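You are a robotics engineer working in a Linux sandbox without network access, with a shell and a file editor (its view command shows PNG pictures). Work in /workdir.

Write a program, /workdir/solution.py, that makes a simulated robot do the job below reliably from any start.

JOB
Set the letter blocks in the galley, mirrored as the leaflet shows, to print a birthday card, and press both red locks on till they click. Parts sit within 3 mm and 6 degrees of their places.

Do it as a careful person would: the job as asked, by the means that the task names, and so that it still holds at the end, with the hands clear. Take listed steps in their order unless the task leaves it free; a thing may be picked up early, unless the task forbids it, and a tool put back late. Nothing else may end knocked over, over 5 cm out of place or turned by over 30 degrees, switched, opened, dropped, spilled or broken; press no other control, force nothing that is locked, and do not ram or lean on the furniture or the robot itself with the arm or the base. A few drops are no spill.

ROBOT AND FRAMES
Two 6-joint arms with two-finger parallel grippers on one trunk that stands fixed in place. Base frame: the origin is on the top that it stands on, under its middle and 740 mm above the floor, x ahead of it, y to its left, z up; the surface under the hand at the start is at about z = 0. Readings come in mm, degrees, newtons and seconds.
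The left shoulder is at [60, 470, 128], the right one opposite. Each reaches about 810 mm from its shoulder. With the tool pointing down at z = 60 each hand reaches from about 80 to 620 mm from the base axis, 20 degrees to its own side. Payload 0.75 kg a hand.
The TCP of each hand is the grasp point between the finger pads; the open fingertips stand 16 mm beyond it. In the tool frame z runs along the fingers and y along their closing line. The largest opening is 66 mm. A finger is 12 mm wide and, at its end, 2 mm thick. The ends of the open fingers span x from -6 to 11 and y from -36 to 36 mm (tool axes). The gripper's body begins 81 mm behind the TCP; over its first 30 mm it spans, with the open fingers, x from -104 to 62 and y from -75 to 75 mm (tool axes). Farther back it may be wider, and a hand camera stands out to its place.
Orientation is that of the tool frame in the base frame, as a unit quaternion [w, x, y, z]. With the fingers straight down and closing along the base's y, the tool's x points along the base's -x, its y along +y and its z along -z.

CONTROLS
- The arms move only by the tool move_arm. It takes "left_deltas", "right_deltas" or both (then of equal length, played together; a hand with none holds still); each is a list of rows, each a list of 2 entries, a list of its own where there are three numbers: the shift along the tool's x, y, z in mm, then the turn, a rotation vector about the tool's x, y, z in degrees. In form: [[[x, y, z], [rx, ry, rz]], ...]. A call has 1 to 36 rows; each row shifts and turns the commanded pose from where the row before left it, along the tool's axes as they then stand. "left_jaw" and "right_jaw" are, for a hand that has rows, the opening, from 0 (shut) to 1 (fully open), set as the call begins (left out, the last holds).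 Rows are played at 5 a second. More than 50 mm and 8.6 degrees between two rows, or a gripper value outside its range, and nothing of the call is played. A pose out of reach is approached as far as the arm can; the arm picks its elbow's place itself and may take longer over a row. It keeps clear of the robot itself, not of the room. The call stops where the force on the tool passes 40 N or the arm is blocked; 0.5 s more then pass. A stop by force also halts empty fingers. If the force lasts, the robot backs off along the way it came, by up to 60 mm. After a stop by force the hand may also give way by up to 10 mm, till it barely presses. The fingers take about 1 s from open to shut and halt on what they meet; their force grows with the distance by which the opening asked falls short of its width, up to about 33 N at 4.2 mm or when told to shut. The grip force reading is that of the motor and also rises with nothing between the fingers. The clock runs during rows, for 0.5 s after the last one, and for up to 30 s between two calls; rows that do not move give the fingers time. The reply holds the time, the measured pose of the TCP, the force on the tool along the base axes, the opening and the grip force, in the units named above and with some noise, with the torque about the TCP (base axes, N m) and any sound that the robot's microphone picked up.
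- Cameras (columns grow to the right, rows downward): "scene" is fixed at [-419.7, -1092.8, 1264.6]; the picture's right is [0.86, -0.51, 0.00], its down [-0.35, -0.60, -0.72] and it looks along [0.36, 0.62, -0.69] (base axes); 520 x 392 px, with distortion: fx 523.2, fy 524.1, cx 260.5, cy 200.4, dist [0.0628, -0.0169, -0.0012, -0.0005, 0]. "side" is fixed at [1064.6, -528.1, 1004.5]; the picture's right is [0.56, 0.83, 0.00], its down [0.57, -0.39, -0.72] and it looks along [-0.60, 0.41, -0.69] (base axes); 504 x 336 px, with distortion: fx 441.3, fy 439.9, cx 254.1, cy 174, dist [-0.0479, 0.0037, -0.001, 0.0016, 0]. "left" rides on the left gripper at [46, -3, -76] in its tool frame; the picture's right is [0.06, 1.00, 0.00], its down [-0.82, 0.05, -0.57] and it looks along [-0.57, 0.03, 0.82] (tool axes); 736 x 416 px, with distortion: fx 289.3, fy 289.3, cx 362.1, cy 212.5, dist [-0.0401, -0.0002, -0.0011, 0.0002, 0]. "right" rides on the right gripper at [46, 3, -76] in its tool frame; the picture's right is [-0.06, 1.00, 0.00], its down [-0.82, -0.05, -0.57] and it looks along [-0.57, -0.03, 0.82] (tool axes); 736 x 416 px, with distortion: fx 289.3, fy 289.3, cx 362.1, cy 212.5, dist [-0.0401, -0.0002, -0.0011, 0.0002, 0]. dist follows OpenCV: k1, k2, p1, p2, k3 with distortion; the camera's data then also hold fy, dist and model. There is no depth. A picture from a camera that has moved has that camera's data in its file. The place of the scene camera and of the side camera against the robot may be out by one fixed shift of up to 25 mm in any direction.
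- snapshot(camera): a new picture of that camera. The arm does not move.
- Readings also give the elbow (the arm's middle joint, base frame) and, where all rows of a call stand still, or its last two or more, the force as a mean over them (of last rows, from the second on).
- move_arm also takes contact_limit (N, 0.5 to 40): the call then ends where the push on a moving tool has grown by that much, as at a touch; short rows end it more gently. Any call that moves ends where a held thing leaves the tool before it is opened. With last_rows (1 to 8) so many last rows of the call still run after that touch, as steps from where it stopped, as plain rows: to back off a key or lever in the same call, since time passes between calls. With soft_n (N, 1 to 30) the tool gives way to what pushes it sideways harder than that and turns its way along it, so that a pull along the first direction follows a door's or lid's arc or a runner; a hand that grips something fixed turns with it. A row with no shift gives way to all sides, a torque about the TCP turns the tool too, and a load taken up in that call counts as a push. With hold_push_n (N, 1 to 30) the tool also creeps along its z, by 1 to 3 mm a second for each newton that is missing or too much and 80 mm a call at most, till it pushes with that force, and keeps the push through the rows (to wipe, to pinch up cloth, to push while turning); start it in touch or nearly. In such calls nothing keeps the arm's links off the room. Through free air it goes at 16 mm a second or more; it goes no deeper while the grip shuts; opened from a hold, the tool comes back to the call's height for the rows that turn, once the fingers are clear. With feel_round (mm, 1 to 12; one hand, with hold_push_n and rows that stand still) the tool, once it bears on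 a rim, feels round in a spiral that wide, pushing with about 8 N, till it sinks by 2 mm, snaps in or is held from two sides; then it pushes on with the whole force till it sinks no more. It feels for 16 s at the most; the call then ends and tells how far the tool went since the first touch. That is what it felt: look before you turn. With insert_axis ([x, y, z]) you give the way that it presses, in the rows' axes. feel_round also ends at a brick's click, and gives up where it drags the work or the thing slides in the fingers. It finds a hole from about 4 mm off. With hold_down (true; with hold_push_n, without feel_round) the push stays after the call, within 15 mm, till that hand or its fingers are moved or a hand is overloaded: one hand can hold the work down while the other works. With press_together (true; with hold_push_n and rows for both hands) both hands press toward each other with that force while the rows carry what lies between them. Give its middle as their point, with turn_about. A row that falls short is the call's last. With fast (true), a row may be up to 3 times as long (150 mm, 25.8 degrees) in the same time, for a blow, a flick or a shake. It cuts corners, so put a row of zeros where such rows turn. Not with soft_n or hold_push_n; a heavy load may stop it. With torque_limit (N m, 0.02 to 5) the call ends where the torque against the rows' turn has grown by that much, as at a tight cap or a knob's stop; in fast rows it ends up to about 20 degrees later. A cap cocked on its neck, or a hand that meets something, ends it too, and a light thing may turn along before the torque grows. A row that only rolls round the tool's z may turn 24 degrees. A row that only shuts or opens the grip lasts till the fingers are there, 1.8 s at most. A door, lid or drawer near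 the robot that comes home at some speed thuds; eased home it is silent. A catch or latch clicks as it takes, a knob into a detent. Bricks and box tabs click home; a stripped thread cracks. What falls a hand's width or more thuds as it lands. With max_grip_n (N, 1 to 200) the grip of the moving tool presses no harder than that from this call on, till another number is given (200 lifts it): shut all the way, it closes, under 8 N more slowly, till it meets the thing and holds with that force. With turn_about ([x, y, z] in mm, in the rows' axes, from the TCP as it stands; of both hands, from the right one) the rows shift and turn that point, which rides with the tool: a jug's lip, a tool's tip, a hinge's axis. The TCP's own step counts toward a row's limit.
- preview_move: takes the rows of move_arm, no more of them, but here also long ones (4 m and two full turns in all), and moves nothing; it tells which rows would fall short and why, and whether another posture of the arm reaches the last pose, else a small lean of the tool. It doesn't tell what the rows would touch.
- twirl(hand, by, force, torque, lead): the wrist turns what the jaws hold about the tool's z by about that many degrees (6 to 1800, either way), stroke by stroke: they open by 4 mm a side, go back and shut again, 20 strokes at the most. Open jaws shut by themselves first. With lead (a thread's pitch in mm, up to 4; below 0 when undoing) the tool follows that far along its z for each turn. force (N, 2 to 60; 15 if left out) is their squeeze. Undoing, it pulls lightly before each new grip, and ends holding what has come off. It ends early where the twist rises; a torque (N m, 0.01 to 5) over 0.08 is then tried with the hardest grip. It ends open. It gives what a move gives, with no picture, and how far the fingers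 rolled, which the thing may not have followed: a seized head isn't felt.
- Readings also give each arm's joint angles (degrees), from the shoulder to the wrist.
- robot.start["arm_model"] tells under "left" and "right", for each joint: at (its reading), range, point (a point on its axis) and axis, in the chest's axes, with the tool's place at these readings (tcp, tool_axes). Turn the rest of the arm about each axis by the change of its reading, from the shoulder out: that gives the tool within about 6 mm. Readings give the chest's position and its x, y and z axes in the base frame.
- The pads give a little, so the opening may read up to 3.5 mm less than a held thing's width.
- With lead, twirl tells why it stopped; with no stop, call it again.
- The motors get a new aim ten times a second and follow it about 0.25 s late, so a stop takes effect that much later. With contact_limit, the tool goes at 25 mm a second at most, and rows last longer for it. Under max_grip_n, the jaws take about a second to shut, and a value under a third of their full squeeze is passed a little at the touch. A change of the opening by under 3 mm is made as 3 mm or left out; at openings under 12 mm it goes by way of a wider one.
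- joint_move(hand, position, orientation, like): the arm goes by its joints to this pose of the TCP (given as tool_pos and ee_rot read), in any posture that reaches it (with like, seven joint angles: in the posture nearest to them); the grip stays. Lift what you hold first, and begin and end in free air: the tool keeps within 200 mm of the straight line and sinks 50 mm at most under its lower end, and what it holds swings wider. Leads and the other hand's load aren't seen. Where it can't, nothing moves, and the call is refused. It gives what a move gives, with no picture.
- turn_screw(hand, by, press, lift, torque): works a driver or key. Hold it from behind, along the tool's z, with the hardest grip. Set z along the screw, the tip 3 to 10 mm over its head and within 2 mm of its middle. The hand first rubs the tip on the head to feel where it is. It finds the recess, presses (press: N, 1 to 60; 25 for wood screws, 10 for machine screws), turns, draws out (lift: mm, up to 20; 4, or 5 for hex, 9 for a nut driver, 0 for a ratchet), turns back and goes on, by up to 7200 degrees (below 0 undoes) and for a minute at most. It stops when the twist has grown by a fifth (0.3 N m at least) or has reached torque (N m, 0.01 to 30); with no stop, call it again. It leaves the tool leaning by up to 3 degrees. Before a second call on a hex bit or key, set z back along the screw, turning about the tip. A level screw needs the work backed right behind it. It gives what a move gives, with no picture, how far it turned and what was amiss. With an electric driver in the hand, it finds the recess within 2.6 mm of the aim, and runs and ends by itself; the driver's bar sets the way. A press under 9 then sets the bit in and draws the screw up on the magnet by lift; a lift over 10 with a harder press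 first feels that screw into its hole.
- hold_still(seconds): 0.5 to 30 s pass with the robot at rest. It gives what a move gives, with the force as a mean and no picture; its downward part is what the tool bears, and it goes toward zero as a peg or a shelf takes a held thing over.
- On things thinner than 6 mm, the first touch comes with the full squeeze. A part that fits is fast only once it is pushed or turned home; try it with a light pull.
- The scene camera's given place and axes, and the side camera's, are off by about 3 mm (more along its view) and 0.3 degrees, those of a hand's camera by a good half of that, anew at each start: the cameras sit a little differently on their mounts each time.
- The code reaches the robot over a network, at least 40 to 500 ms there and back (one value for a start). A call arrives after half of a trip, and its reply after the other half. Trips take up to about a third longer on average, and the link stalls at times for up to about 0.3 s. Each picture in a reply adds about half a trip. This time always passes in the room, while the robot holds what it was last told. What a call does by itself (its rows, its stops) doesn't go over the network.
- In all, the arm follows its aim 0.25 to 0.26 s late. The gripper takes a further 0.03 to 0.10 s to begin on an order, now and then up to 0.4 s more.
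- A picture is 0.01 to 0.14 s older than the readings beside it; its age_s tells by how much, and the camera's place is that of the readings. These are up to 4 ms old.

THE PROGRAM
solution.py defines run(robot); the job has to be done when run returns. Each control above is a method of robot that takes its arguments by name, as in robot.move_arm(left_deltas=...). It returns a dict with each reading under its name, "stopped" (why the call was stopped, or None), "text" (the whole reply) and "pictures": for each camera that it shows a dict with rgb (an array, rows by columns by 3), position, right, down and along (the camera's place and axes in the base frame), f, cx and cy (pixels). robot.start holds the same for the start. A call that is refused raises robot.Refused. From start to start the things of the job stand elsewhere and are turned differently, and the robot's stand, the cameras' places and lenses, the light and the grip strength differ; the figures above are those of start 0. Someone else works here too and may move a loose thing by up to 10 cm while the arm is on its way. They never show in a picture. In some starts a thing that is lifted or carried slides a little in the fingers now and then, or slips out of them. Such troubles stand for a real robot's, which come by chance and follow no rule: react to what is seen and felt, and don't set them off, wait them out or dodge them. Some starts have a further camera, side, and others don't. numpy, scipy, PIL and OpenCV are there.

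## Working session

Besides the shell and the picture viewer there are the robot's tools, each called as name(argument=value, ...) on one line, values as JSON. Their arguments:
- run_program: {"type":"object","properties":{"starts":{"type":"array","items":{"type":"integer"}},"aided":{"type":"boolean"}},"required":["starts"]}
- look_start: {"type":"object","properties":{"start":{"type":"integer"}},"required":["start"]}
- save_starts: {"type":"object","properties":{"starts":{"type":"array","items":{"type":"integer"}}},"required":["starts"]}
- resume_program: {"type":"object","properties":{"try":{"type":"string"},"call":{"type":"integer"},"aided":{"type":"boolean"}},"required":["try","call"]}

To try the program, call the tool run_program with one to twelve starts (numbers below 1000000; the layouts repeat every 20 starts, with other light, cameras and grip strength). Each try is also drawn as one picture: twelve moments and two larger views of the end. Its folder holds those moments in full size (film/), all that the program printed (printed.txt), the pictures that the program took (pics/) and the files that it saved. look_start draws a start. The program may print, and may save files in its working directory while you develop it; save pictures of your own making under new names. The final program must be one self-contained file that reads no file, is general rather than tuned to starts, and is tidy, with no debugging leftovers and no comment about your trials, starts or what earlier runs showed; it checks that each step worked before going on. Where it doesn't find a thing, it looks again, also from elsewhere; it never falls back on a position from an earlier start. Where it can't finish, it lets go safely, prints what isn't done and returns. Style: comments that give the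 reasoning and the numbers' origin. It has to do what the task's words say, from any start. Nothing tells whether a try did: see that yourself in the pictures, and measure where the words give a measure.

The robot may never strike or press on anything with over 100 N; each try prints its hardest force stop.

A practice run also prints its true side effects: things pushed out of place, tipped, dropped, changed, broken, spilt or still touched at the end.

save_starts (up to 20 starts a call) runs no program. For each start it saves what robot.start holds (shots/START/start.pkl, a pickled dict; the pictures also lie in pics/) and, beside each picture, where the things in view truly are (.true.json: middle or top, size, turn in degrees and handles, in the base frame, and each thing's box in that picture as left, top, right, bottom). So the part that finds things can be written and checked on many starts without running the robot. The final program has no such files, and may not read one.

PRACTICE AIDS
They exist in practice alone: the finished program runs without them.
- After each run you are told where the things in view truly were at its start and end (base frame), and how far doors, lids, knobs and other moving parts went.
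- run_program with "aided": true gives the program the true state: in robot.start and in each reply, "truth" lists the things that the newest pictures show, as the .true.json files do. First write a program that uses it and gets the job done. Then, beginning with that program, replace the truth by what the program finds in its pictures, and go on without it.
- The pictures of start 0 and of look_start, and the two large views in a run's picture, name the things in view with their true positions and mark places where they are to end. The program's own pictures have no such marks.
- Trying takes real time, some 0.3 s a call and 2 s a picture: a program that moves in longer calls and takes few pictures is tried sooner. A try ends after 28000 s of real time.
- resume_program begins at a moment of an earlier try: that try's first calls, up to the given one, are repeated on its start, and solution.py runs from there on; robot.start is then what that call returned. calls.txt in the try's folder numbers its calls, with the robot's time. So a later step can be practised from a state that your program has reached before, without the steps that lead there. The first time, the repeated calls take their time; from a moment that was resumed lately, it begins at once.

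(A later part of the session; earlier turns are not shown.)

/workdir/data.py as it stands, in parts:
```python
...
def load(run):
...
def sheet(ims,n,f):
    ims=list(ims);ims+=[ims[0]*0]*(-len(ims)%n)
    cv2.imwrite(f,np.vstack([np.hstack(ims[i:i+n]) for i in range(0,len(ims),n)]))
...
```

```bash
cd /workdir; cat src/e_scene.py src/f_job.py src/z_debug.py replay.py build.py
```

```text
# ---------------------------------------------------------------------------------------------- what is where

class Scene:
    """What the pictures have shown of the galley, the loose parts, the set parts and the part in the hand."""

    def __init__(self, calibration):
        self.calibration = calibration
        self.places = list_places()
        self.parts = []
        self.galley = np.eye(4)     # as last seen, by the arm that saw it: better nearby than the filter's estimate
        self.held = None            # a Part whose pose is in the tool's frame

    def camera(self, picture):
        return self.calibration.camera(picture.hand, picture.q)

    def set_parts(self):
        return [Part(p.kind, self.galley @ p.found) for p in self.places if p.found is not None]

    def clear_of_hand(self, picture):
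        mask = picture.free.copy()
        if self.held:
            T = inverse(self.calibration.mount(picture.hand)) @ self.held.T
            picture.hide(mask, apply(T, corners(self.held.kind)), 4)
        return mask

    def fit_galley(self, picture):
        """Fits the galley where it is expected and, if the picture bears that out, learns from it."""
        expected, H, cov = self.calibration.expect(picture.hand, picture.q)
        start, doubt = expected, math.sqrt(max(cov[0, 0], cov[1, 1]))
        if doubt > 4:
            angles = np.arange(-12, 13, 2) if cov[5, 5] > 4 else np.arange(-4, 5, 2)
            best = search_galley([picture], [inverse(expected)], (0, 0), min(3 * doubt, 45), angles, 2)[0][1]
            start = expected @ best
        mask = self.clear_of_hand(picture)
        for place in self.places:
            if place.found is not None:
                picture.hide(mask, apply(start @ place.found, corners(place.kind)), 4)
        reaches = [10, 7, 5, 3, 2] if doubt > 4 else [8, 5, 3, 2] if doubt > 1 else [4, 3, 2]
        fit = fit_edges(picture, galley_edges, expected, cov, reaches, start, mask)
        # The long edges fit anywhere along the rails: the cross edges in view have to agree by themselves.
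        ends = fit.seen & (abs(fit.edges[:, Y + 3]) > 0.5)
        ok = fit.seen.sum() >= 50 and fit.quality > 0.7 and (ends.sum() < 10 or fit.good[ends].mean() > 0.45)
        log("    galley", picture.hand, f"doubt {doubt:.1f} q {fit.quality:.2f} n {fit.seen.sum()} ends {fit.good[ends].sum()}/{ends.sum()}", ok, untwist(inverse(expected) @ fit.T))   #D
        if not ok:
            return None
        self.calibration.update(expected, H, cov, fit)
        self.galley = self.camera(picture) @ fit.T
        return fit

    def find_galley(self, pictures):
        """Searches the middle of the table for the galley; tells whether it is found."""
        guesses = []
        for _, T in search_galley(pictures, [self.camera(p) for p in pictures], (290, 0), 190, range(0, 360, 5), 3):
            if len(guesses) < 3 and all(abs(heading(inverse(T) @ other)) > 25 for other in guesses):
                guesses.append(T)
        before, best = (self.calibration.x, self.calibration.P), (0, None)
        for guess in guesses:
            self.calibration.x, self.calibration.P = (a.copy() for a in before)
            self.calibration.place_galley(guess)
            fits = [f for f in map(self.fit_galley, self.fullest_first(pictures)) if f]
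            on_ends = sum(f.good[abs(f.edges[:, Y + 3]) > 0.5].sum() for f in fits)
            score = sum(f.good.sum() for f in fits) if on_ends >= 40 else 0
            log("  galley guess", guess[:2, 3], heading(guess), score, on_ends)   #D
            if score > best[0]:
                best = score, (self.calibration.x, self.calibration.P)
            if len(fits) == len(pictures) and score:
                break
        self.calibration.x, self.calibration.P = best[1] or before
        self.galley = self.calibration.galley()
        return best[0] > 0

    def fullest_first(self, pictures):
        """Those pictures that should show the galley, by how much of it."""
        def in_view(picture):
            points = apply(inverse(self.camera(picture)) @ self.calibration.galley(), GALLEY_EDGES[:, :3])
            return np.sum(picture.sample(picture.free, picture.project(points)) * (points[:, 2] > 20))
        return sorted((p for p in pictures if in_view(p) > 100), key=in_view, reverse=True)

    def look_for_parts(self, picture, centre, x_span, y_span, leaflet):
        """Brings the list of loose parts up to date within a window round centre."""
        camera, mask = self.camera(picture), self.clear_of_hand(picture)
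        window = inverse(camera) @ shift(*centre)
        height = camera[2, 3]
        seen = []
        for kind, fit, score in search_parts(picture, window, x_span, y_span, spread(3, 3, 4, 0.6, 0.6, 6), mask):
            T = camera @ fit.T
            on_leaflet = T[0, 3] > leaflet[0] + leaflet[1] * T[1, 3]        # it has pictures of the parts
            if not on_leaflet and all(apart(T, other.T) > 10 for other in self.set_parts()):
                seen.append(Part(kind, T, score - height / 1000))           # a near look counts for more
        for part in seen:
            rivals = [p for p in self.parts if apart(p.T, part.T) < 16]
            if height < 200 or all(p.score < part.score for p in rivals):
                self.parts = [p for p in self.parts if p not in rivals] + [part]
        return seen

    def see_held(self, picture):
        """Measures the part in the hand anew; tells whether it is still there.

        It may slide and turn between the pads, but they keep it centred and square."""
        kind, mount = self.held.kind, self.calibration.mount(picture.hand)
        to_part = np.kron(np.eye(2), self.held.T[:3, :3].T)
        cov = to_part @ spread(2.5, 0.6, 2.5, 0.7, 4, 0.7) @ to_part.T
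        prior, everywhere = inverse(mount) @ self.held.T, np.ones_like(picture.free)
        fit = fit_edges(picture, part_edges(kind), prior, cov, [8, 5, 3, 2], mask=everywhere)
        if fit.quality < 0.7:
            for _, other, _ in search_parts(picture, prior, (-12, 12), (-12, 12), 4 * cov, everywhere, [kind]):
                fit = max(fit, other, key=lambda f: f.quality)
        log("    held", f"q {fit.quality:.2f}", untwist(inverse(prior) @ fit.T))   #D
        if fit.quality < 0.55:
            return False
        self.held.T = mount @ fit.T
        return True

    def see_set(self, picture, place, expected):
        """The pose in the galley's frame of the part at a place, or None if it isn't about where expected."""
        galley = inverse(self.camera(picture)) @ self.galley
        fit = fit_edges(picture, part_edges(place.kind, body=False), galley @ expected, spread(2, 1.5, 1.5, 1.5, 1.5, 3),
                        reaches_for(picture, galley @ expected, 3), mask=self.clear_of_hand(picture))
        log("    set", place.name, f"q {fit.quality:.2f} seen {fit.seen.mean():.2f}", untwist(inverse(galley @ place.T) @ fit.T))   #D
        return inverse(galley) @ fit.T if fit.quality > 0.65 and fit.seen.mean() > 0.6 else None

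    def bare_table(self, pictures):
        """Spots in the middle with room for a part: where the table has the colour that it has round the galley."""
        step = 4
        xs, ys = np.arange(40, 480, step), np.arange(-260, 260, step)
        colours = []
        for picture in pictures:
            T = inverse(self.camera(picture))
            rgb = picture.plan(cv2.GaussianBlur(picture.rgb.astype(np.float32), (0, 0), 1.5), T, xs, ys, 0)
            hue = (rgb[..., 2] - rgb[..., 0]) / (rgb[..., 2] + rgb[..., 0] + 20)
            colours.append(np.where(picture.plan(picture.free, T, xs, ys, 0) > 0, hue, np.nan))
        hue = np.ma.median(np.ma.masked_invalid(colours), 0).filled(np.nan)
        x, y = np.meshgrid(xs, ys)
        local = apply(inverse(self.calibration.galley()), np.stack([x, y, 0 * x], -1))
        outside = np.hypot(np.maximum(abs(local[..., 0]) - 124, 0), np.maximum(abs(local[..., 1]) - 60, 0))
        table = np.nanmedian(hue[(outside > 8) & (outside < 20)])
        bare = np.uint8((abs(hue - table) < max(0.06, 0.55 * abs(table))) & (outside > 0))
        room = cv2.distanceTransform(cv2.medianBlur(bare, 3), cv2.DIST_L2, 5) * step
        # A block's half diagonal is 22 mm; the rest is for the fingers and the error of this map.
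        rows, columns = np.nonzero((room > 34) & (x >= 110) & (abs(y) < 200))
        spots = np.c_[xs[columns], ys[rows]]
        save("bare", np.uint8(np.clip(room * 4, 0, 255)))   #D
        return spots[peaks(np.minimum(room[rows, columns], 45) - abs(spots[:, 1]) / 100, spots, 0, 22)]


# ---------------------------------------------------------------------------------------------- the job

class Job:
    def __init__(self, robot):
        self.calibration = Calibration()
        self.arms = {hand: Arm(robot, hand, self.calibration) for hand in SHOULDERS}
        self.scene = Scene(self.calibration)
        self.planner = Planner(self.calibration)
        self.working = None         # the arm that isn't parked

    # ------------------------------------------------------------------------------------------ getting about

    @staticmethod
    def parking(arm):
        return shift(290, arm.side * 390, 220) @ DOWN

    def use(self, hand):
        """Only one arm is out at a time."""
        if self.working and self.working.hand != hand:
            self.travel(self.working, self.parking(self.working), FULL_OPENING)
        self.working = self.arms.get(hand)
        return self.working

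    def rise(self, arm, step=12):
        """Straight up, until the fingertips are as high as when carrying."""
        lack = CARRY + GRIP_HEIGHT - apply(arm.tool, TIP)[2]
        if lack > 6:
            arm.move(shift(z=lack) @ arm.tool, step=step)
        if not arm.aim_known:
            arm.jump(arm.tool)

    def travel(self, arm, goal, opening=None):
        """To a pose at carrying height or above: straight if that is clear, else by way of roomier places."""
        self.rise(arm)
        start = arm.tool

        def drawn_in(T, share):
            easy = np.array([330, arm.side * 230, max(T[2, 3], 110)])
            return shift(*(share * (easy - T[:3, 3]))) @ T
        for share in (0, 0.3, 0.6, 1):
            path = arm.route([drawn_in(start, share), drawn_in(goal, share), goal] if share else [goal])
            tools = np.array([self.calibration.tool(arm.hand, q) for q in path])
            if (share == 1 or self.planner.keeps_clear(tools)) and arm.can_follow(path):
                if arm.follow(path, opening):
                    return
                break
        raise Setback("the arm can't get there")

    # ------------------------------------------------------------------------------------------ looking round

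    def survey(self, arm, shifted=0):
        """Pictures of the arm's half of the table. From this height each one adds a strip 100 mm deep."""
        pictures = []
        for x, y in ((235, 330), (320, 340), (405, 340), (405, 150), (320, 130), (235, 110), (150, 110), (160, 260)):
            self.travel(arm, shift(x, arm.side * (y - shifted), 220 - shifted) @ turn(Z, shifted) @ DOWN, FULL_OPENING)
            pictures.append(arm.snapshot())
        return pictures

    def galley_views(self, arm):
        """Pictures of the galley with the wrist turned and leant in several ways, which sets its errors apart."""
        pictures = []
        for along, spin, lean in ((70, 0, 12), (-70, 60, -12), (-70, 180, 12), (70, -100, -12)):
            view = self.calibration.galley() @ shift(along, 0, 140) @ turn(Z, spin) @ turn(Y, lean) @ DOWN
            for share in np.arange(0, 0.6, 0.1):
                nearer = shift(*(share * (np.array([230, arm.side * 300, 140]) - view[:3, 3]))) @ view
                if self.planner.strain(arm.hand, nearer) < 1.2:
                    self.travel(arm, nearer)
                    pictures.append(arm.snapshot())
                    self.scene.fit_galley(pictures[-1])
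                    break
        return pictures

    def explore(self):
        """Finds the galley, calibrates each arm on it, and then finds the leaflet, the parts and the bare table."""
        for arm in self.arms.values():
            arm.jump(self.parking(arm))
        everything, surveys = [], []
        for hand in self.arms:
            arm = self.use(hand)
            for shifted in (0, 30, -20):
                pictures = self.survey(arm, shifted)
                nominal = inverse(self.calibration.mounts[hand])
                self.calibration.shift_fingers(hand, finger_offset(pictures, nominal))
                for picture in pictures:
                    picture.hide_fingers(inverse(self.calibration.mount(hand)), arm.opening, 3)
                middle = [p for p in pictures if abs(p.read[1, 3]) < 200]
                if everything and sum(bool(self.scene.fit_galley(p)) for p in self.scene.fullest_first(middle)) >= 2:
                    break
                if self.scene.find_galley(middle):
                    break
            else:
                raise Setback("the galley isn't to be seen")
            surveys += pictures
            pictures = pictures + self.galley_views(arm)
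            # The first fits were linearised far from the truth; go over them again.
            self.calibration.forget(hand)
            self.calibration.loosen_galley(2, 0.5)
            for picture in self.scene.fullest_first(pictures):
                self.scene.fit_galley(picture)
            everything += pictures
            log("calibration", hand, self.calibration.x[Calibration.FIRST[hand]:][:16], self.calibration.x[32:])   #D
        leaflet = leaflet_plane(everything, [self.scene.camera(p) for p in everything])
        self.take_stock(surveys, np.array([520.0, 0, 0.5]) if leaflet is None else leaflet)
        if leaflet is None:         # then allow for one right behind the farthest thing
            outline = apply(self.calibration.galley(), GALLEY_EDGES[:, :3])
            leaflet = np.array([max([outline[:, 0].max()] + [p.T[0, 3] + 20 for p in self.scene.parts]) + 15, 0, 0.5])
        self.planner.leaflet = leaflet
        spots = self.scene.bare_table(surveys)
        self.planner.free_spots = spots[spots[:, 0] < leaflet[0] + leaflet[1] * spots[:, 1] - 45]
        log("leaflet", leaflet, "spots", len(self.planner.free_spots))   #D
        log("parts", *[f"{p.kind}{np.round(p.T[:3, 3])}/{heading(p.T):.0f}/{p.score:.2f}" for p in self.scene.parts])   #D

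    def take_stock(self, pictures, leaflet):
        for picture in pictures:
            x, y, z = self.scene.camera(picture)[:3, 3]
            self.scene.look_for_parts(picture, (x, y, TRAY_FLOOR / 2), (-0.1 * z, 0.9 * z), (-z, z), leaflet)

    def look_at_galley(self, arm):
        """A picture that updates the galley's pose, and that of the part in the hand."""
        picture = arm.snapshot()
        if self.scene.held and not self.scene.see_held(picture):
            raise Setback("the part isn't in the hand")
        if not self.scene.fit_galley(picture):
            self.calibration.loosen_galley(8, 3)
            if not self.scene.fit_galley(picture):
                raise Setback("the galley isn't where it was")
        return picture

    # ------------------------------------------------------------------------------------------ picking up

    def choose(self, place):
        """The easiest plans for a place. Where a letter comes twice, the other place gets its due."""
        scene = self.scene
        parts = [p for p in scene.parts if p.kind == place.kind]
        later = [p for p in scene.places if p.kind == place.kind and p.found is None and p is not place]

        def plans(part, target):
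            return self.planner.plans(part, target, [p for p in scene.parts if p is not part] + scene.set_parts(),
                                      scene.set_parts())

        def due(part):
            if not later or len(parts) < 2:
                return 0
            return min([p.cost for other in parts if other is not part for p in plans(other, later[0])[:1]] + [5])
        options = [(plan.cost + extra, plan) for part in parts for extra in [due(part)] for plan in plans(part, place)]
        return [plan for _, plan in sorted(options, key=lambda option: option[0])]

    def look_at_part(self, arm, part):
        """A close look at a part; returns it as it is now."""
        picture = arm.snapshot()
        self.scene.parts.remove(part)
        seen = self.scene.look_for_parts(picture, part.T[:3, 3], (-50, 50), (-50, 50), self.planner.leaflet)
        same = [p for p in seen if p.kind == part.kind and apart(p.T, part.T) < 20]
        if not same:
            raise Setback("the part isn't where it was")
        log("  part", part.kind, untwist(inverse(part.T) @ same[0].T), f"z {same[0].T[2, 3]:.1f} score {same[0].score:.2f}")   #D
        return same[0]

    def pick(self, plan):
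        arm, part, grasp = self.use(plan.hand), plan.part, plan.grasp
        meant = level(part.T) @ plan.facing
        self.travel(arm, at_height(meant, CARRY) @ grasp, plan.opening)
        # Look from carrying height, then again with the fingertips 8 mm over the part.
        for lift in (size(part.kind)[2] + 8 - GRIP_HEIGHT, None):
            part = self.look_at_part(arm, part)
            if part.kind == LOCK:
                meant = shift(*part.T[:3, 3]) @ turn(Z, heading(meant))
            else:
                now = min((level(part.T) @ f for f in look_alikes(part.kind)), key=lambda T: abs(heading(inverse(meant) @ T)))
                if abs(heading(inverse(meant) @ now)) > 12:
                    raise Setback("the part has been turned")
                meant = now
            if lift:
                arm.move(shift(z=lift) @ meant @ grasp, step=12)
        spare = (plan.opening - size(part.kind)[0 if abs(grasp[0, 1]) > 0.5 else 1]) / 2
        arm.settle(inverse(grasp), shift(z=size(part.kind)[2] + 8 - GRIP_HEIGHT) @ meant, spare - 2, 5)
        arm.move(meant @ grasp, step=7, free=False)
        miss = arm.settle(inverse(grasp), meant, 1.8, 1.8)
        if np.abs(miss[:3]).max() > 3.5:
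            raise Setback("the fingers don't get down round the part")
        arm.grip(0)
        width = plan.opening - 2 * spare
        log("  gripped", arm.opening, width)   #D
        if not width - 4.5 < arm.opening < width + 2:        # the pads give by up to 3.5 mm
            arm.grip(plan.opening)
            raise Setback("the fingers didn't close on the part")
        self.scene.parts.remove(part)
        # The pads centre the part and square it up; what is left is how it sits between them.
        held = inverse(arm.tool) @ meant
        ideal = inverse(grasp)
        pitch = untwist(held @ grasp)[3 + Y]
        self.scene.held = Part(part.kind, shift(held[0, 3], 0, held[2, 3]) @ turn(Y, pitch) @ shift(*-ideal[:3, 3]) @ ideal)
        self.rise(arm)
        if not self.scene.see_held(arm.snapshot()):
            raise Setback("the part isn't in the hand")
        log("  in hand", untwist(grasp @ self.scene.held.T))   #D
        return arm

    # ------------------------------------------------------------------------------------------ putting down

    def let_go(self, arm):
        """Opens by 4 mm a side, which fits between the two lines, and goes straight up."""
        arm.relax()
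        arm.grip(arm.opening + 9)
        self.scene.held = None
        self.rise(arm, step=8)

    def put_down(self, arm, spot):
        held = self.scene.held
        self.travel(arm, at_height(spot, CARRY) @ inverse(held.T))
        if not self.scene.see_held(arm.snapshot()):
            raise Setback("the part isn't in the hand")
        arm.move(at_height(spot, 8) @ inverse(held.T), step=12)
        arm.move(at_height(spot, -4) @ inverse(held.T), step=4, free=False)     # the soft arm makes that 2 N
        self.scene.parts.append(Part(held.kind, at_height(level(arm.tool @ held.T), 0)))
        self.let_go(arm)

    def in_galley(self, arm):
        """The held part's pose in the galley's frame."""
        return inverse(self.scene.galley) @ arm.tool @ self.scene.held.T

    def set_block(self, arm, place):
        scene, held = self.scene, self.scene.held
        tight = place.T.copy()
        if place.before:
            tight[0, 3] = place.before.found[0, 3] - (WIDTH[place.before.kind] + WIDTH[place.kind]) / 2
        loose = shift(-3.5) @ tight
        self.travel(arm, self.calibration.galley() @ at_height(loose, CARRY) @ inverse(held.T))
        self.look_at_galley(arm)
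        arm.move(scene.galley @ at_height(shift(-1) @ loose, RAIL_TOP + 6) @ inverse(held.T), step=10)
        self.look_at_galley(arm)
        aside = 0.0
        for attempt in range(12):
            arm.settle(held.T, scene.galley @ at_height(loose, RAIL_TOP + 4), (1.5, 0.5), 2.5)
            arm.steer(held.T, scene.galley @ at_height(shift(y=aside) @ loose, FLOOR - 2), free=False, step=4)
            log("  by readings", untwist(inverse(tight) @ self.in_galley(arm)))   #D
            self.calibration.loosen_galley(0.7, 0.3)
            self.look_at_galley(arm)
            miss = untwist(inverse(tight) @ self.in_galley(arm))
            log("  peck", attempt, miss)   #D
            if miss[Z] < RAIL_TOP - FLOOR - 2:
                break
            aside -= 0.4 * miss[Y]
        else:
            raise Setback("the block doesn't go into its channel")
        for attempt in range(4):
            if miss[X] > -0.3 and miss[Z] < 1:
                break
            arm.steer(held.T, scene.galley @ shift(0.8, miss[Y], -2) @ tight, free=False, step=2)
            self.calibration.loosen_galley(0.7, 0.3)
            self.look_at_galley(arm)
            miss = untwist(inverse(tight) @ self.in_galley(arm))
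            log("  slide", attempt, miss)   #D
        place.found = at_height(self.in_galley(arm), FLOOR)
        self.let_go(arm)
        self.calibration.loosen_galley(0.7, 0.3)
        picture = self.look_at_galley(arm)
        place.found = scene.see_set(picture, place, place.found)
        if place.found is None:
            raise Setback("the block isn't in its place")

    def set_lock(self, arm, place):
        scene, held = self.scene, self.scene.held
        target = place.T @ turn(Z, 0)
        self.travel(arm, self.calibration.galley() @ at_height(target, CARRY) @ inverse(held.T))
        self.look_at_galley(arm)
        arm.move(scene.galley @ at_height(target, PIN_TOP + 6) @ inverse(held.T), step=10)
        self.look_at_galley(arm)
        for attempt in range(6):
            arm.settle(held.T, scene.galley @ at_height(target, PIN_TOP + 4), 0.5, 2.5)
            arm.steer(held.T, scene.galley @ at_height(target, FLOOR), free=False, step=4)
            self.calibration.loosen_galley(0.7, 0.3)
            log(arm.text)   #D
            self.look_at_galley(arm)
            miss = untwist(inverse(target) @ self.in_galley(arm))
            log("  peck", attempt, miss)   #D
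            if miss[Z] < PIN_TOP - FLOOR - 2.5:
                break
        for attempt in range(6):
            down = arm.tool[:3, :3].T @ -scene.galley[:3, 2]
            arm.play([], rest=10, hold_push_n=6 + 4 * attempt, insert_axis=down.tolist())
            log(*[l for l in arm.text.split("\n") if not l.startswith(("left", "right", "chest")) or "force" in l and l.startswith(arm.hand)])   #D
            self.look_at_galley(arm)
            miss = untwist(inverse(target) @ self.in_galley(arm))
            log("  press", attempt, miss)   #D
            if miss[Z] < 0.7:
                break
        arm.aim_known = False
        place.found = self.in_galley(arm)
        self.let_go(arm)
        picture = self.look_at_galley(arm)
        scene.see_set(picture, place, place.found)

    def fill(self, place):
        for attempt in range(3):
            try:
                plans = self.choose(place)
                if not plans:
                    raise Setback("no part")
                plan = plans[0]
                log("==", place.name, plan.hand, f"cost {plan.cost:.2f} lean {180 - tilt(plan.grasp):.0f} open {plan.opening:.0f}", plan.part.T[:3, 3], "" if plan.stopover is None else plan.stopover[:2, 3])   #D
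                arm = self.pick(plan)
                if plan.stopover is not None:
                    self.put_down(arm, plan.stopover)
                    continue
                (self.set_lock if place.kind == LOCK else self.set_block)(arm, place)
                return
            except Setback as setback:
                log("SETBACK", setback)   #D
                if self.scene.held:
                    raise
        raise Setback("gave up")

    def do(self):
        self.explore()
        for place in self.scene.places:
            self.fill(place)
        self.use(None)


def run(robot):
    try:
        Job(robot).do()
    except Setback as setback:
        print("Not done:", setback)


import pickle as _pickle, traceback as _tb
np.set_printoptions(linewidth=200, suppress=True, precision=2)
_CALLS = []
def log(*a): print(f"[{len(_CALLS)}]", *a)
def save(name, im): cv2.imwrite(f"dbg_{name}.png", im)
class _Spy:
    def __init__(s, robot): s._r = robot; s.start = robot.start; s.Refused = robot.Refused
    def __getattr__(s, name):
        def call(**kw):
            try: r = getattr(s._r, name)(**kw)
            except s.Refused as e:
                _CALLS.append((name, kw, str(e))); raise
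            c = dict(r); c['pictures'] = {k: {a: b for a, b in v.items() if a != 'rgb'} for k, v in (r.get('pictures') or {}).items()}
            _CALLS.append((name, kw, c))
            extra = [l for l in r['text'].split('\n') if not l.startswith(('left', 'right', 'chest', 'time', 'every')) and name != 'snapshot']
            if extra: log('TEXT', *extra)
            return r
        return call
_run = run
def run(robot):
    try: _run(_Spy(robot))
    except Exception: print(_tb.format_exc())
    finally:
        _pickle.dump(({k: v for k, v in robot.start.items() if k != 'pictures'}, _CALLS), open('log.pkl', 'wb'))
"""python3 replay.py RUN : runs the current source against a logged run's replies"""
import pickle,glob,cv2,sys,os
class Refused(Exception):pass
class End(BaseException):pass
class Robot:
    Refused=Refused
    def __init__(s,run,stop=10**9):
        s.start,s.calls=pickle.load(open(f'runs/{run}/log.pkl','rb'));s.i=0;s.stop=stop
        s.files=[f for f in sorted(glob.glob(f'runs/{run}/pics/*.png'),key=lambda f:int(os.path.basename(f).split('_')[0])) if '/000_' not in f];s.k=0
    def __getattr__(s,name):
        def call(**kw):
            if s.i>=min(len(s.calls),s.stop) or s.calls[s.i][0]!=name:raise End(f'{s.i} {name}')
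            r=s.calls[s.i][2];s.i+=1
            if isinstance(r,str):raise Refused(r)
            for c in r['pictures'].values():c['rgb']=cv2.imread(s.files[s.k])[:,:,::-1].copy();s.k+=1
            return r
        return call
def source():
    g={'__name__':'builtins'};exec(compile(''.join(open(f).read() for f in sorted(glob.glob('src/*.py'))),'sol','exec'),g);g['save']=lambda n,im:cv2.imwrite(f'v/{n}.png',im);return g
def replay(run,stop=10**9,quiet=False,g=None):
    g=g or source();r=Robot(run,stop)
    if quiet:g['log']=lambda *a:0
    job=g['Job'](g['_Spy'](r))
    try:job.do()
    except (End,g['Setback']) as e:print('END',repr(e))
    return g,job,r
if __name__=='__main__':replay(sys.argv[1])
import glob,sys
final='final' in sys.argv
s=''.join(open(f).read() for f in sorted(glob.glob('src/*.py')) if not(final and 'z_' in f))
if final:s=''.join(l for l in s.splitlines(True) if not l.rstrip().endswith('#D'))
compile(s,'solution.py','exec');open('solution.py','w').write(s);print(len(s.splitlines()),'lines')
```

```bash
cd /workdir; ls runs/008_start0 runs/008_start0/film runs/008_start0/pics | head -120; cat tr.py; cat up.py; cat data.py
```

```text
runs/008_start0:
calls.txt
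dbg_bare.png
film
film.png
log.pkl
pics
printed.txt
solution.py

runs/008_start0/film:
00_0s.png
01_17s.png
02_28s.png
03_59s.png
04_72s.png
05_95s.png
06_111s.png
07_131s.png
08_147s.png
09_174s.png
10_197s.png
11_221s.png

runs/008_start0/pics:
000_left.json
000_left.png
000_right.json
000_right.png
000_scene.json
000_scene.png
000_side.json
000_side.png
001_left.json
001_left.png
002_right.json
002_right.png
008_left.json
008_left.png
011_left.json
011_left.png
014_left.json
014_left.png
018_left.json
018_left.png
021_left.json
021_left.png
024_left.json
024_left.png
027_left.json
027_left.png
031_left.json
031_left.png
034_left.json
034_left.png
037_left.json
037_left.png
041_left.json
041_left.png
044_left.json
044_left.png
047_left.json
047_left.png
051_left.json
051_left.png
054_left.json
054_left.png
057_left.json
057_left.png
062_left.json
062_left.png
065_left.json
065_left.png
069_left.json
069_left.png
072_left.json
072_left.png
078_right.json
078_right.png
081_right.json
081_right.png
084_right.json
084_right.png
088_right.json
088_right.png
091_right.json
091_right.png
094_right.json
094_right.png
097_right.json
097_right.png
101_right.json
101_right.png
105_right.json
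105_right.png
108_right.json
108_right.png
113_right.json
113_right.png
117_right.json
117_right.png
124_left.json
124_left.png
126_left.json
126_left.png
132_left.json
132_left.png
136_left.json
136_left.png
138_left.json
138_left.png
142_left.json
142_left.png
145_left.json
145_left.png
147_left.json
147_left.png
149_left.json
149_left.png
151_left.json
import json,glob,pickle
def truth(d,n='000'):
    T={}
    for f in sorted(glob.glob(f'{d}/pics/{n}_*.true.json')):
        for t in json.load(open(f))['things']:
            T[(t['name'],tuple(t['centre']))]=t
    return list(T.values())
if __name__=='__main__':
  for i in range(20):
    s=pickle.load(open(f'shots/{i}/start.pkl','rb'))
    print('==',i,list(s['pictures']),s['left_tool_pos'],s['right_tool_pos'],s['chest position'],s['arm_model']['left']['point'][1],s['arm_model']['right']['point'][1])
    print('; '.join(f"{t['name'].replace('letter ','').replace(' block','')} {[int(c) for c in t['centre']]} y{t['yaw']:.0f}"+(f" TILT{t['tilt']} {t['size']} {t['foot_top_z']}" if t['tilt'] else '') for t in truth(f'shots/{i}')))
import sys,cv2
f=sys.argv[1]; s=float(sys.argv[2]); im=cv2.imread(f)
if len(sys.argv)>6:
    x0,y0,x1,y1=map(int,sys.argv[3:7]); im=im[y0:y1,x0:x1]
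im=cv2.resize(im,None,fx=s,fy=s,interpolation=cv2.INTER_CUBIC)
if 'r' in sys.argv[-1:]: im=cv2.rotate(im,cv2.ROTATE_180)
cv2.imwrite('v/up.png',im)
import pickle,glob,json,cv2,numpy as np
def load(run):
    log=pickle.load(open(f'runs/{run}/log.pkl','rb'))
    files=[f for f in sorted(glob.glob(f'runs/{run}/pics/*.png')) if '/000_' not in f]
    S=[e for e in log if e[0]=='snap'];assert len(S)==len(files),(len(S),len(files))
    out=[]
    for e,f in zip(S,files):
        c=dict(e[3]);c['file']=f
        out.append(dict(hand=e[1],tag=e[2],cam=c,read=e[4],truth=e[5],file=f,run=run))
    return log,out
def rgb(s): return cv2.imread(s['file'])[:,:,::-1].copy()
def sheet(ims,n,f):
    ims=list(ims);ims+=[ims[0]*0]*(-len(ims)%n)
    cv2.imwrite(f,np.vstack([np.hstack(ims[i:i+n]) for i in range(0,len(ims),n)]))
RUNS=['005_start0','005_start21','005_start42','005_start7','005_start69','005_start13']
```

View /workdir/start0/pics/000_scene.png

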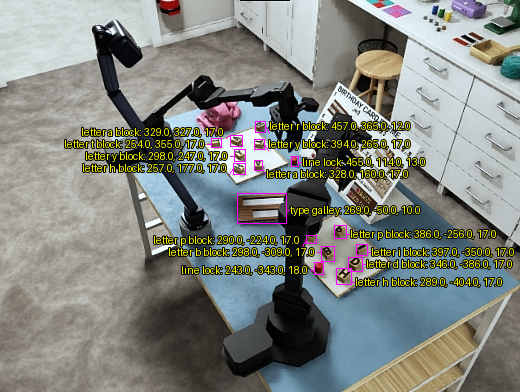

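View /workdir/runs/008_start0/film.png

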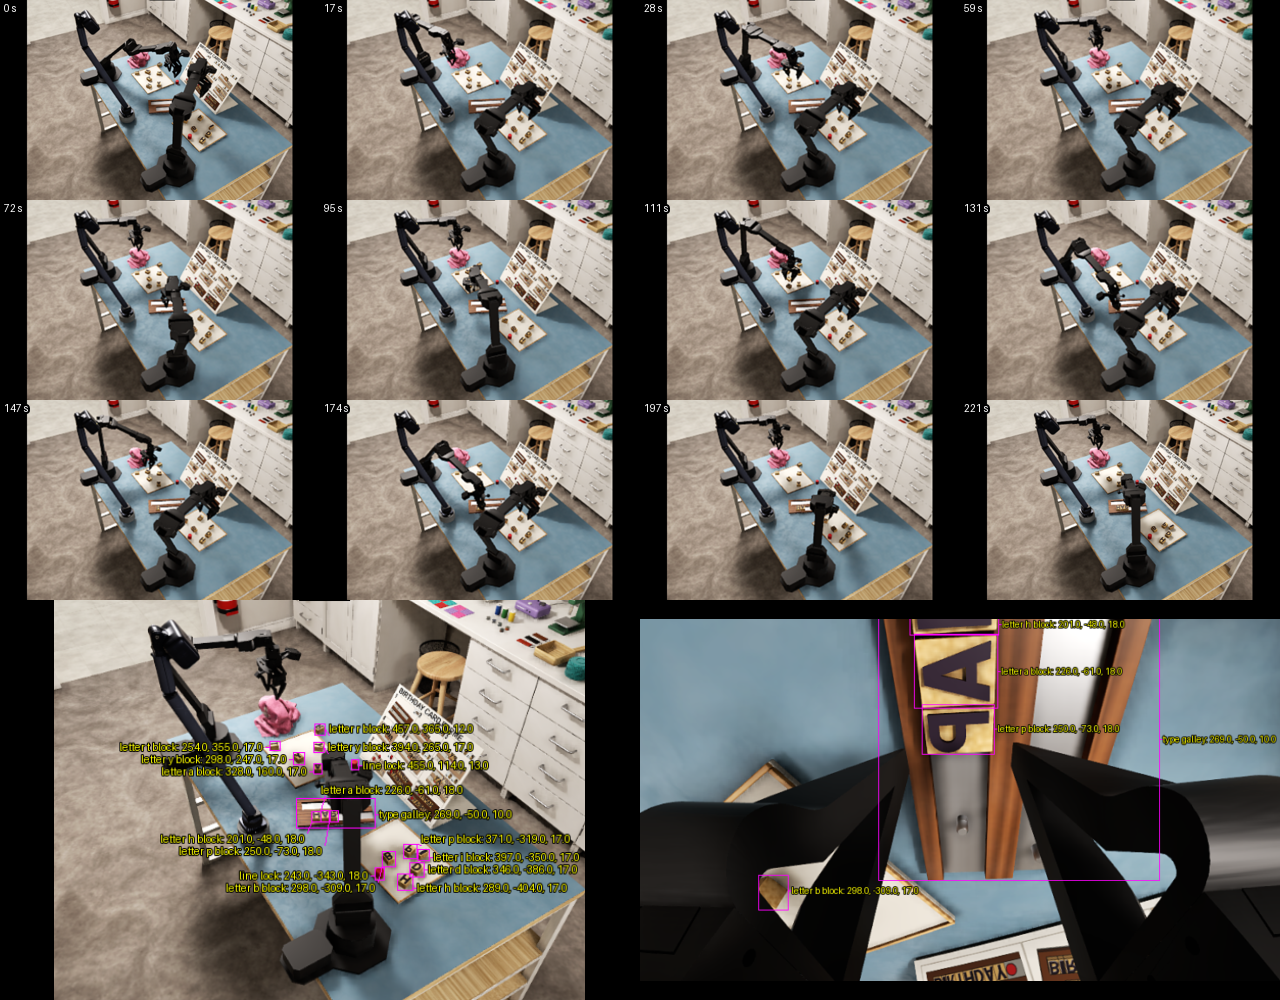

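```bash
cd /workdir; ls v | head -80; ls runs/008_start0/pics | grep png | tail -40 | tr '\n' ' '; python3 -c "
import json;d=json.load(open('shots/0/pics/000_scene.true.json'));print(d.keys());
for t in d['things']:print(t)" | cut -c1-400
```

```text
a.png
b.png
sc0.png
sc1.png
up.png
097_right.png 101_right.png 105_right.png 108_right.png 113_right.png 117_right.png 124_left.png 126_left.png 132_left.png 136_left.png 138_left.png 142_left.png 145_left.png 147_left.png 149_left.png 151_left.png 156_left.png 161_left.png 163_left.png 169_left.png 174_left.png 176_left.png 180_left.png 182_left.png 184_left.png 187_left.png 189_left.png 193_left.png 199_right.png 202_right.png 205_right.png 210_right.png 213_right.png 215_right.png 221_right.png 223_right.png 225_right.png 227_right.png 229_right.png 234_right.png dict_keys(['time_s', 'things'])
{'name': 'type galley', 'centre': [269.0, -50.0, 10.0], 'size': [248.0, 120.0, 20.0], 'yaw': 154.0, 'tilt': 0, 'foot_top_z': [0.0, 20.0], 'box': [237, 193, 286, 223]}
{'name': 'letter h block', 'centre': [257.0, 177.0, 17.0], 'size': [26.0, 34.0, 23.0], 'yaw': 24.0, 'tilt': 0, 'foot_top_z': [5.0, 28.0], 'box': [233, 163, 245, 174]}
{'name': 'letter a block', 'centre': [329.0, 327.0, 17.0], 'size': [28.0, 34.0, 23.0], 'yaw': 25.0, 'tilt': 0, 'foot_top_z': [5.0, 28.0], 'box': [230, 135, 242, 146]}
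{'name': 'letter p block', 'centre': [386.0, -256.0, 17.0], 'size': [23.0, 34.0, 23.0], 'yaw': 109.0, 'tilt': 0, 'foot_top_z': [5.0, 28.0], 'box': [334, 225, 346, 238]}
{'name': 'letter p block', 'centre': [290.0, -224.0, 17.0], 'size': [23.0, 34.0, 23.0], 'yaw': -146.0, 'tilt': 0, 'foot_top_z': [5.0, 28.0], 'box': [306, 235, 316, 243]}
{'name': 'letter y block', 'centre': [298.0, 247.0, 17.0], 'size': [27.0, 34.0, 23.0], 'yaw': 8.0, 'tilt': 0, 'foot_top_z': [5.0, 28.0], 'box': [234, 149, 245, 161]}
{'name': 'letter b block', 'centre': [298.0, -309.0, 17.0], 'size': [24.0, 34.0, 23.0], 'yaw': 178.0, 'tilt': 0, 'foot_top_z': [5.0, 28.0], 'box': [321, 246, 334, 261]}
{'name': 'letter i block', 'centre': [397.0, -350.0, 17.0], 'size': [12.0, 34.0, 23.0], 'yaw': 94.0, 'tilt': 0, 'foot_top_z': [5.0, 28.0], 'box': [356, 244, 367, 255]}
{'name': 'letter r block', 'centre': [457.0, 365.0, 12.0], 'size': [24.0, 34.0, 23.0], 'yaw': 100.0, 'tilt': 0, 'foot_top_z': [0.0, 23.0], 'box': [255, 121, 265, 132]}
{'name': 'letter t block', 'centre': [254.0, 355.0, 17.0], 'size': [22.0, 34.0, 23.0], 'yaw': -114.0, 'tilt': 0, 'foot_top_z': [5.0, 28.0], 'box': [211, 138, 221, 147]}
{'name': 'letter h block', 'centre': [289.0, -404.0, 17.0], 'size': [26.0, 34.0, 23.0], 'yaw': 108.0, 'tilt': 0, 'foot_top_z': [5.0, 28.0], 'box': [336, 268, 351, 284]}
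{'name': 'letter d block', 'centre': [346.0, -386.0, 17.0], 'size': [25.0, 34.0, 23.0], 'yaw': 107.0, 'tilt': 0, 'foot_top_z': [5.0, 28.0], 'box': [348, 257, 362, 271]}
{'name': 'letter a block', 'centre': [328.0, 160.0, 17.0], 'size': [28.0, 34.0, 23.0], 'yaw': 150.0, 'tilt': 0, 'foot_top_z': [5.0, 28.0], 'box': [254, 160, 262, 170]}
{'name': 'letter y block', 'centre': [394.0, 265.0, 17.0], 'size': [27.0, 34.0, 23.0], 'yaw': -132.0, 'tilt': 0, 'foot_top_z': [5.0, 28.0], 'box': [254, 139, 264, 149]}
{'name': 'line lock', 'centre': [455.0, 114.0, 13.0], 'size': [24.0, 24.0, 26.0], 'yaw': 52.0, 'tilt': 0, 'foot_top_z': [0.0, 26.0], 'box': [291, 156, 298, 166]}
{'name': 'line lock', 'centre': [243.0, -343.0, 18.0], 'size': [24.0, 24.0, 26.0], 'yaw': 150.0, 'tilt': 0, 'foot_top_z': [5.0, 31.0], 'box': [314, 262, 323, 274]}
```

```bash
cd /workdir; cat leaf.py; cat probe2.py | head -80; ls runs; cat runs/008_start0/calls.txt | tail -5
```

```text
from eng import *;from data import *
import pickle,time
np.set_printoptions(linewidth=200,suppress=True,precision=2)
ALL=pickle.load(open('all.pkl','rb'));sift=cv2.SIFT_create()
for r in RUNS:
  t0=time.time();X=[]
  for h in SH:
    S=[s for s in ALL if s['run']==r and s['hand']==h and s['tag'] in('survey',)]+[s for s in ALL if s['run']==r and s['hand']==h and s['tag']=='galley'][:8]
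    F=[]
    for s in S:
        p=picof(s);k,d=sift.detectAndCompute(np.uint8(p.rgb.mean(2)),p.free);c=s['cam']
        u=cv2.undistortPoints(np.array([x.pt for x in k])[:,None],np.array([[c['f'],0,c['cx']],[0,c['fy'],c['cy']],[0,0,1]]),np.array(c['dist']))[:,0]
        v=np.c_[u,np.ones(len(u))]@s['Tc'][:3,:3].T;F.append((s['Tc'][:3,3],v/np.linalg.norm(v,axis=1)[:,None],d))
    for i in range(len(F)):
      for j in range(i):
        (a,va,da),(b,vb,db)=F[i],F[j]
        m=[x for x,y in cv2.BFMatcher().knnMatch(da,db,k=2) if x.distance<.75*y.distance]
        if not m:continue
        va=va[[x.queryIdx for x in m]];vb=vb[[x.trainIdx for x in m]];c=np.sum(va*vb,1);w=b-a
        s1=(va@w-c*(vb@w))/(1-c*c+1e-9);s2=c*s1-vb@w;A=a+va*s1[:,None];B=b+vb*s2[:,None]
        k=(np.linalg.norm(A-B,axis=1)<1.5)&(c<.99)&(s1>50)&(s2>50);X.append((A+B)[k]/2)
  X=np.vstack(X);X=X[(X[:,2]>35)&(X[:,0]>380)&(X[:,0]<800)];rng=np.random.default_rng(0);best=None
  for _ in range(300):
    Y=X[rng.choice(len(X),3,replace=False)];c=np.linalg.lstsq(np.c_[np.ones(3),Y[:,1:]],Y[:,0],rcond=None)[0];k=abs(np.c_[np.ones(len(X)),X[:,1:]]@c-X[:,0])<3
    if best is None or k.sum()>best.sum():best=k
  Y=X[best];c=np.linalg.lstsq(np.c_[np.ones(len(Y)),Y[:,1:]],Y[:,0],rcond=None)[0];print(r,len(X),len(Y),c,np.degrees(np.arctan(c[1:])),Y.min(0),Y.max(0),round(time.time()-t0,1))
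def run(robot):
    np.set_printoptions(linewidth=200,suppress=True,precision=2)
    s=robot.start;h='right'
    def like(q):return [q[0],78.75-q[1],0,q[2]+11.25,q[3],q[4],q[5]]
    def jm(h,T,lk=None):
        q=Rotation.from_matrix(T[:3,:3]).as_quat();return robot.joint_move(hand=h,position=T[:3,3].tolist(),orientation=[q[3],q[0],q[1],q[2]],like=[float(x) for x in lk] if lk else s[h+'_joint angles'])
    def show(r,B):print(r['time'],r[h+'_joint angles'],np.array(r[h+'_tool_pos'])-B[:3,3],r[h+'_wrist_force'][:2])
    jm('left',shift(260,420,220)@DOWN);A=shift(300,55,60)@DOWN;jm(h,A);Z0=[[0,0,0],[0,0,0]]
    for name,steps,hold in(('zero',[0]*4,0),('alt',[.3,-.3]*4,0),('tiny',[.02]*6,0),('ramp',[.25]*10,0),('ramp hold',[-.25]*10,4)):
        print(name)
        for d in steps:
            A=A@shift(0,-d,0);show(robot.move_arm(right_deltas=[[[0,-d,0],[0,0,0]]]+[Z0]*hold),A)
    q=joints(h,A);print('jm')
    for d in [0]*3+[.1]*8+[-.1]*8:
        q[4]+=d;B=forward(h,q);r=jm(h,B,like(q));show(r,B)
    print(r['text'][:200])
002_start3
003_start0
004_start0
005_start0
005_start13
005_start21
005_start42
005_start69
005_start7
006_start0
007_start0
008_start0
203 217.0 s snapshot
204 217.8 s move_arm
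205 218.8 s move_arm
206 220.7 s move_arm
207 220.8 s snapshot
```

```bash
cd /workdir; python3 - <<'E'
import cv2,glob,numpy as np
from data import sheet
fs=['018_left','021_left','024_left','088_right','091_right','094_right']
sheet([cv2.imread(f'runs/008_start0/pics/{f}.png') for f in fs],2,'v/a.png')
E
ls runs/004_start0/pics | wc -l; ls runs/003_start0/pics | wc -l
```

```text
32
10
```

View /workdir/v/a.png

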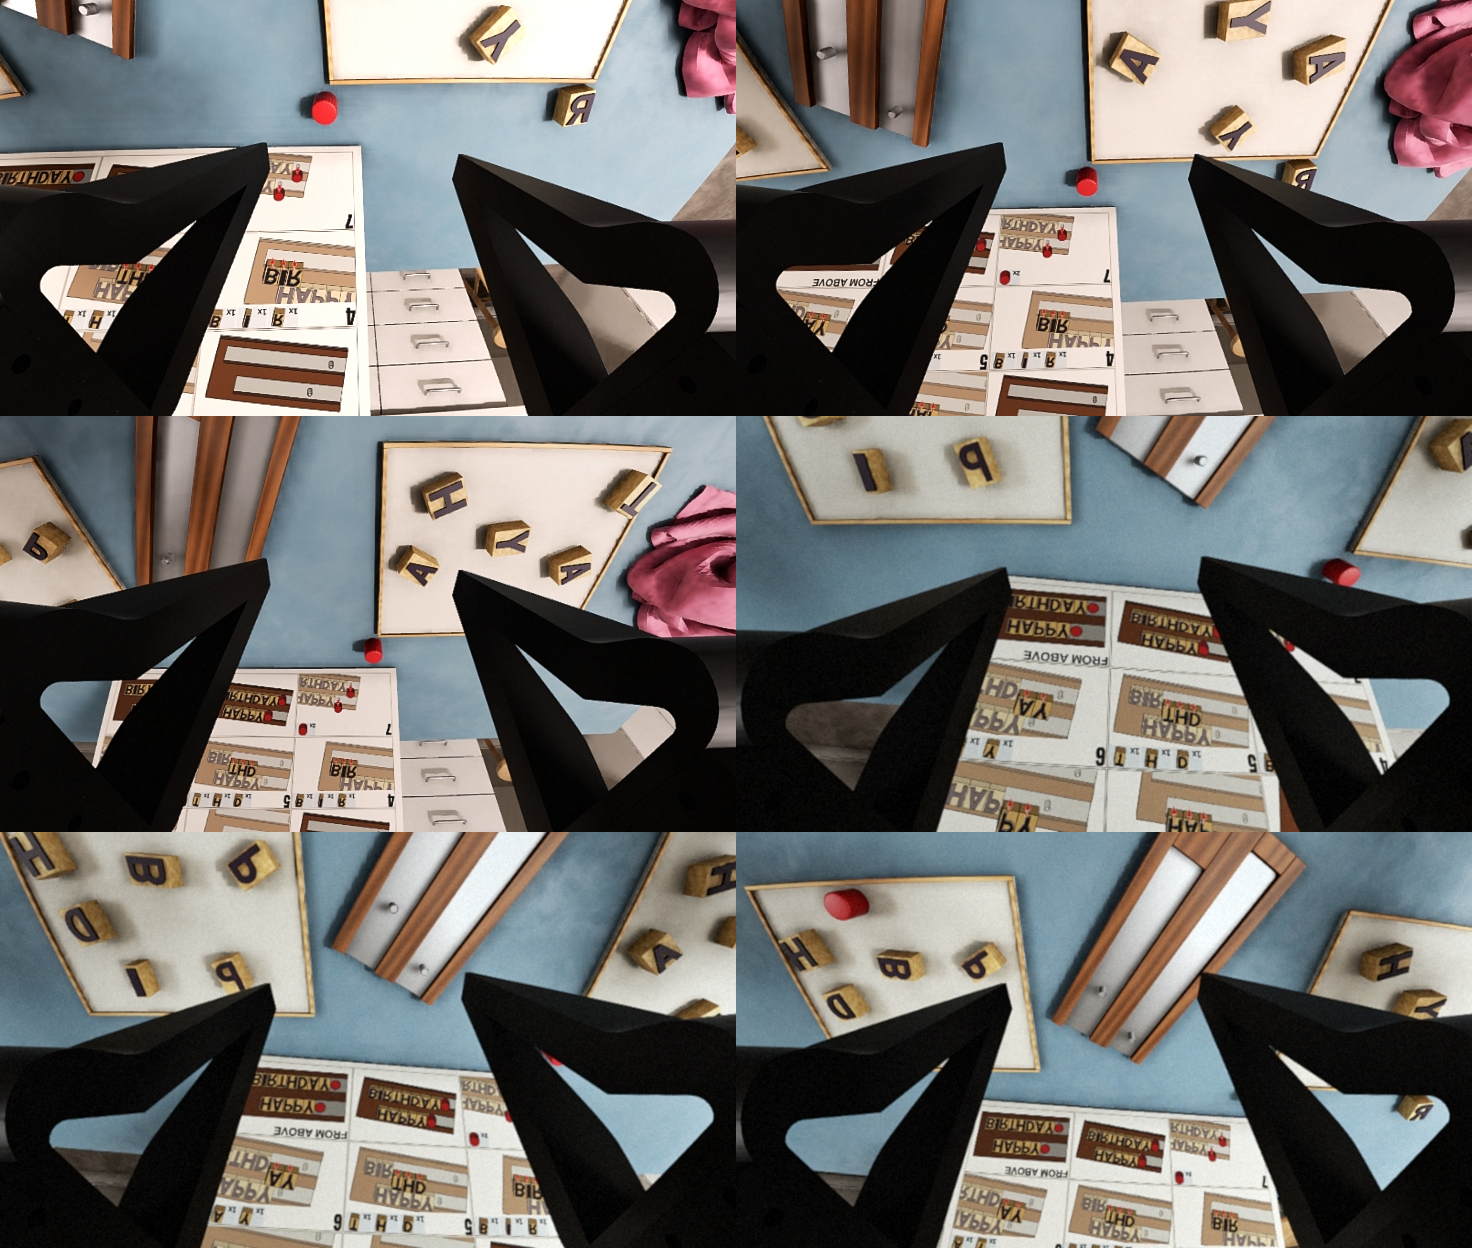

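```bash
cd /workdir; python3 - <<'E'
import cv2,glob,numpy as np
from data import sheet
fs=[f for r in ('003_start0','004_start0') for f in sorted(glob.glob(f'runs/{r}/pics/*.png')) if '/000_' not in f]
print(fs)
sheet([cv2.resize(cv2.imread(f),(368,208)) for f in fs],4,'v/a.png')
E
```

```text
['runs/003_start0/pics/003_right.png', 'runs/004_start0/pics/003_right.png', 'runs/004_start0/pics/006_right.png', 'runs/004_start0/pics/008_right.png', 'runs/004_start0/pics/010_right.png', 'runs/004_start0/pics/013_right.png', 'runs/004_start0/pics/015_right.png', 'runs/004_start0/pics/017_right.png', 'runs/004_start0/pics/020_right.png', 'runs/004_start0/pics/022_right.png', 'runs/004_start0/pics/026_right.png', 'runs/004_start0/pics/083_right.png', 'runs/004_start0/pics/086_scene.png']
```

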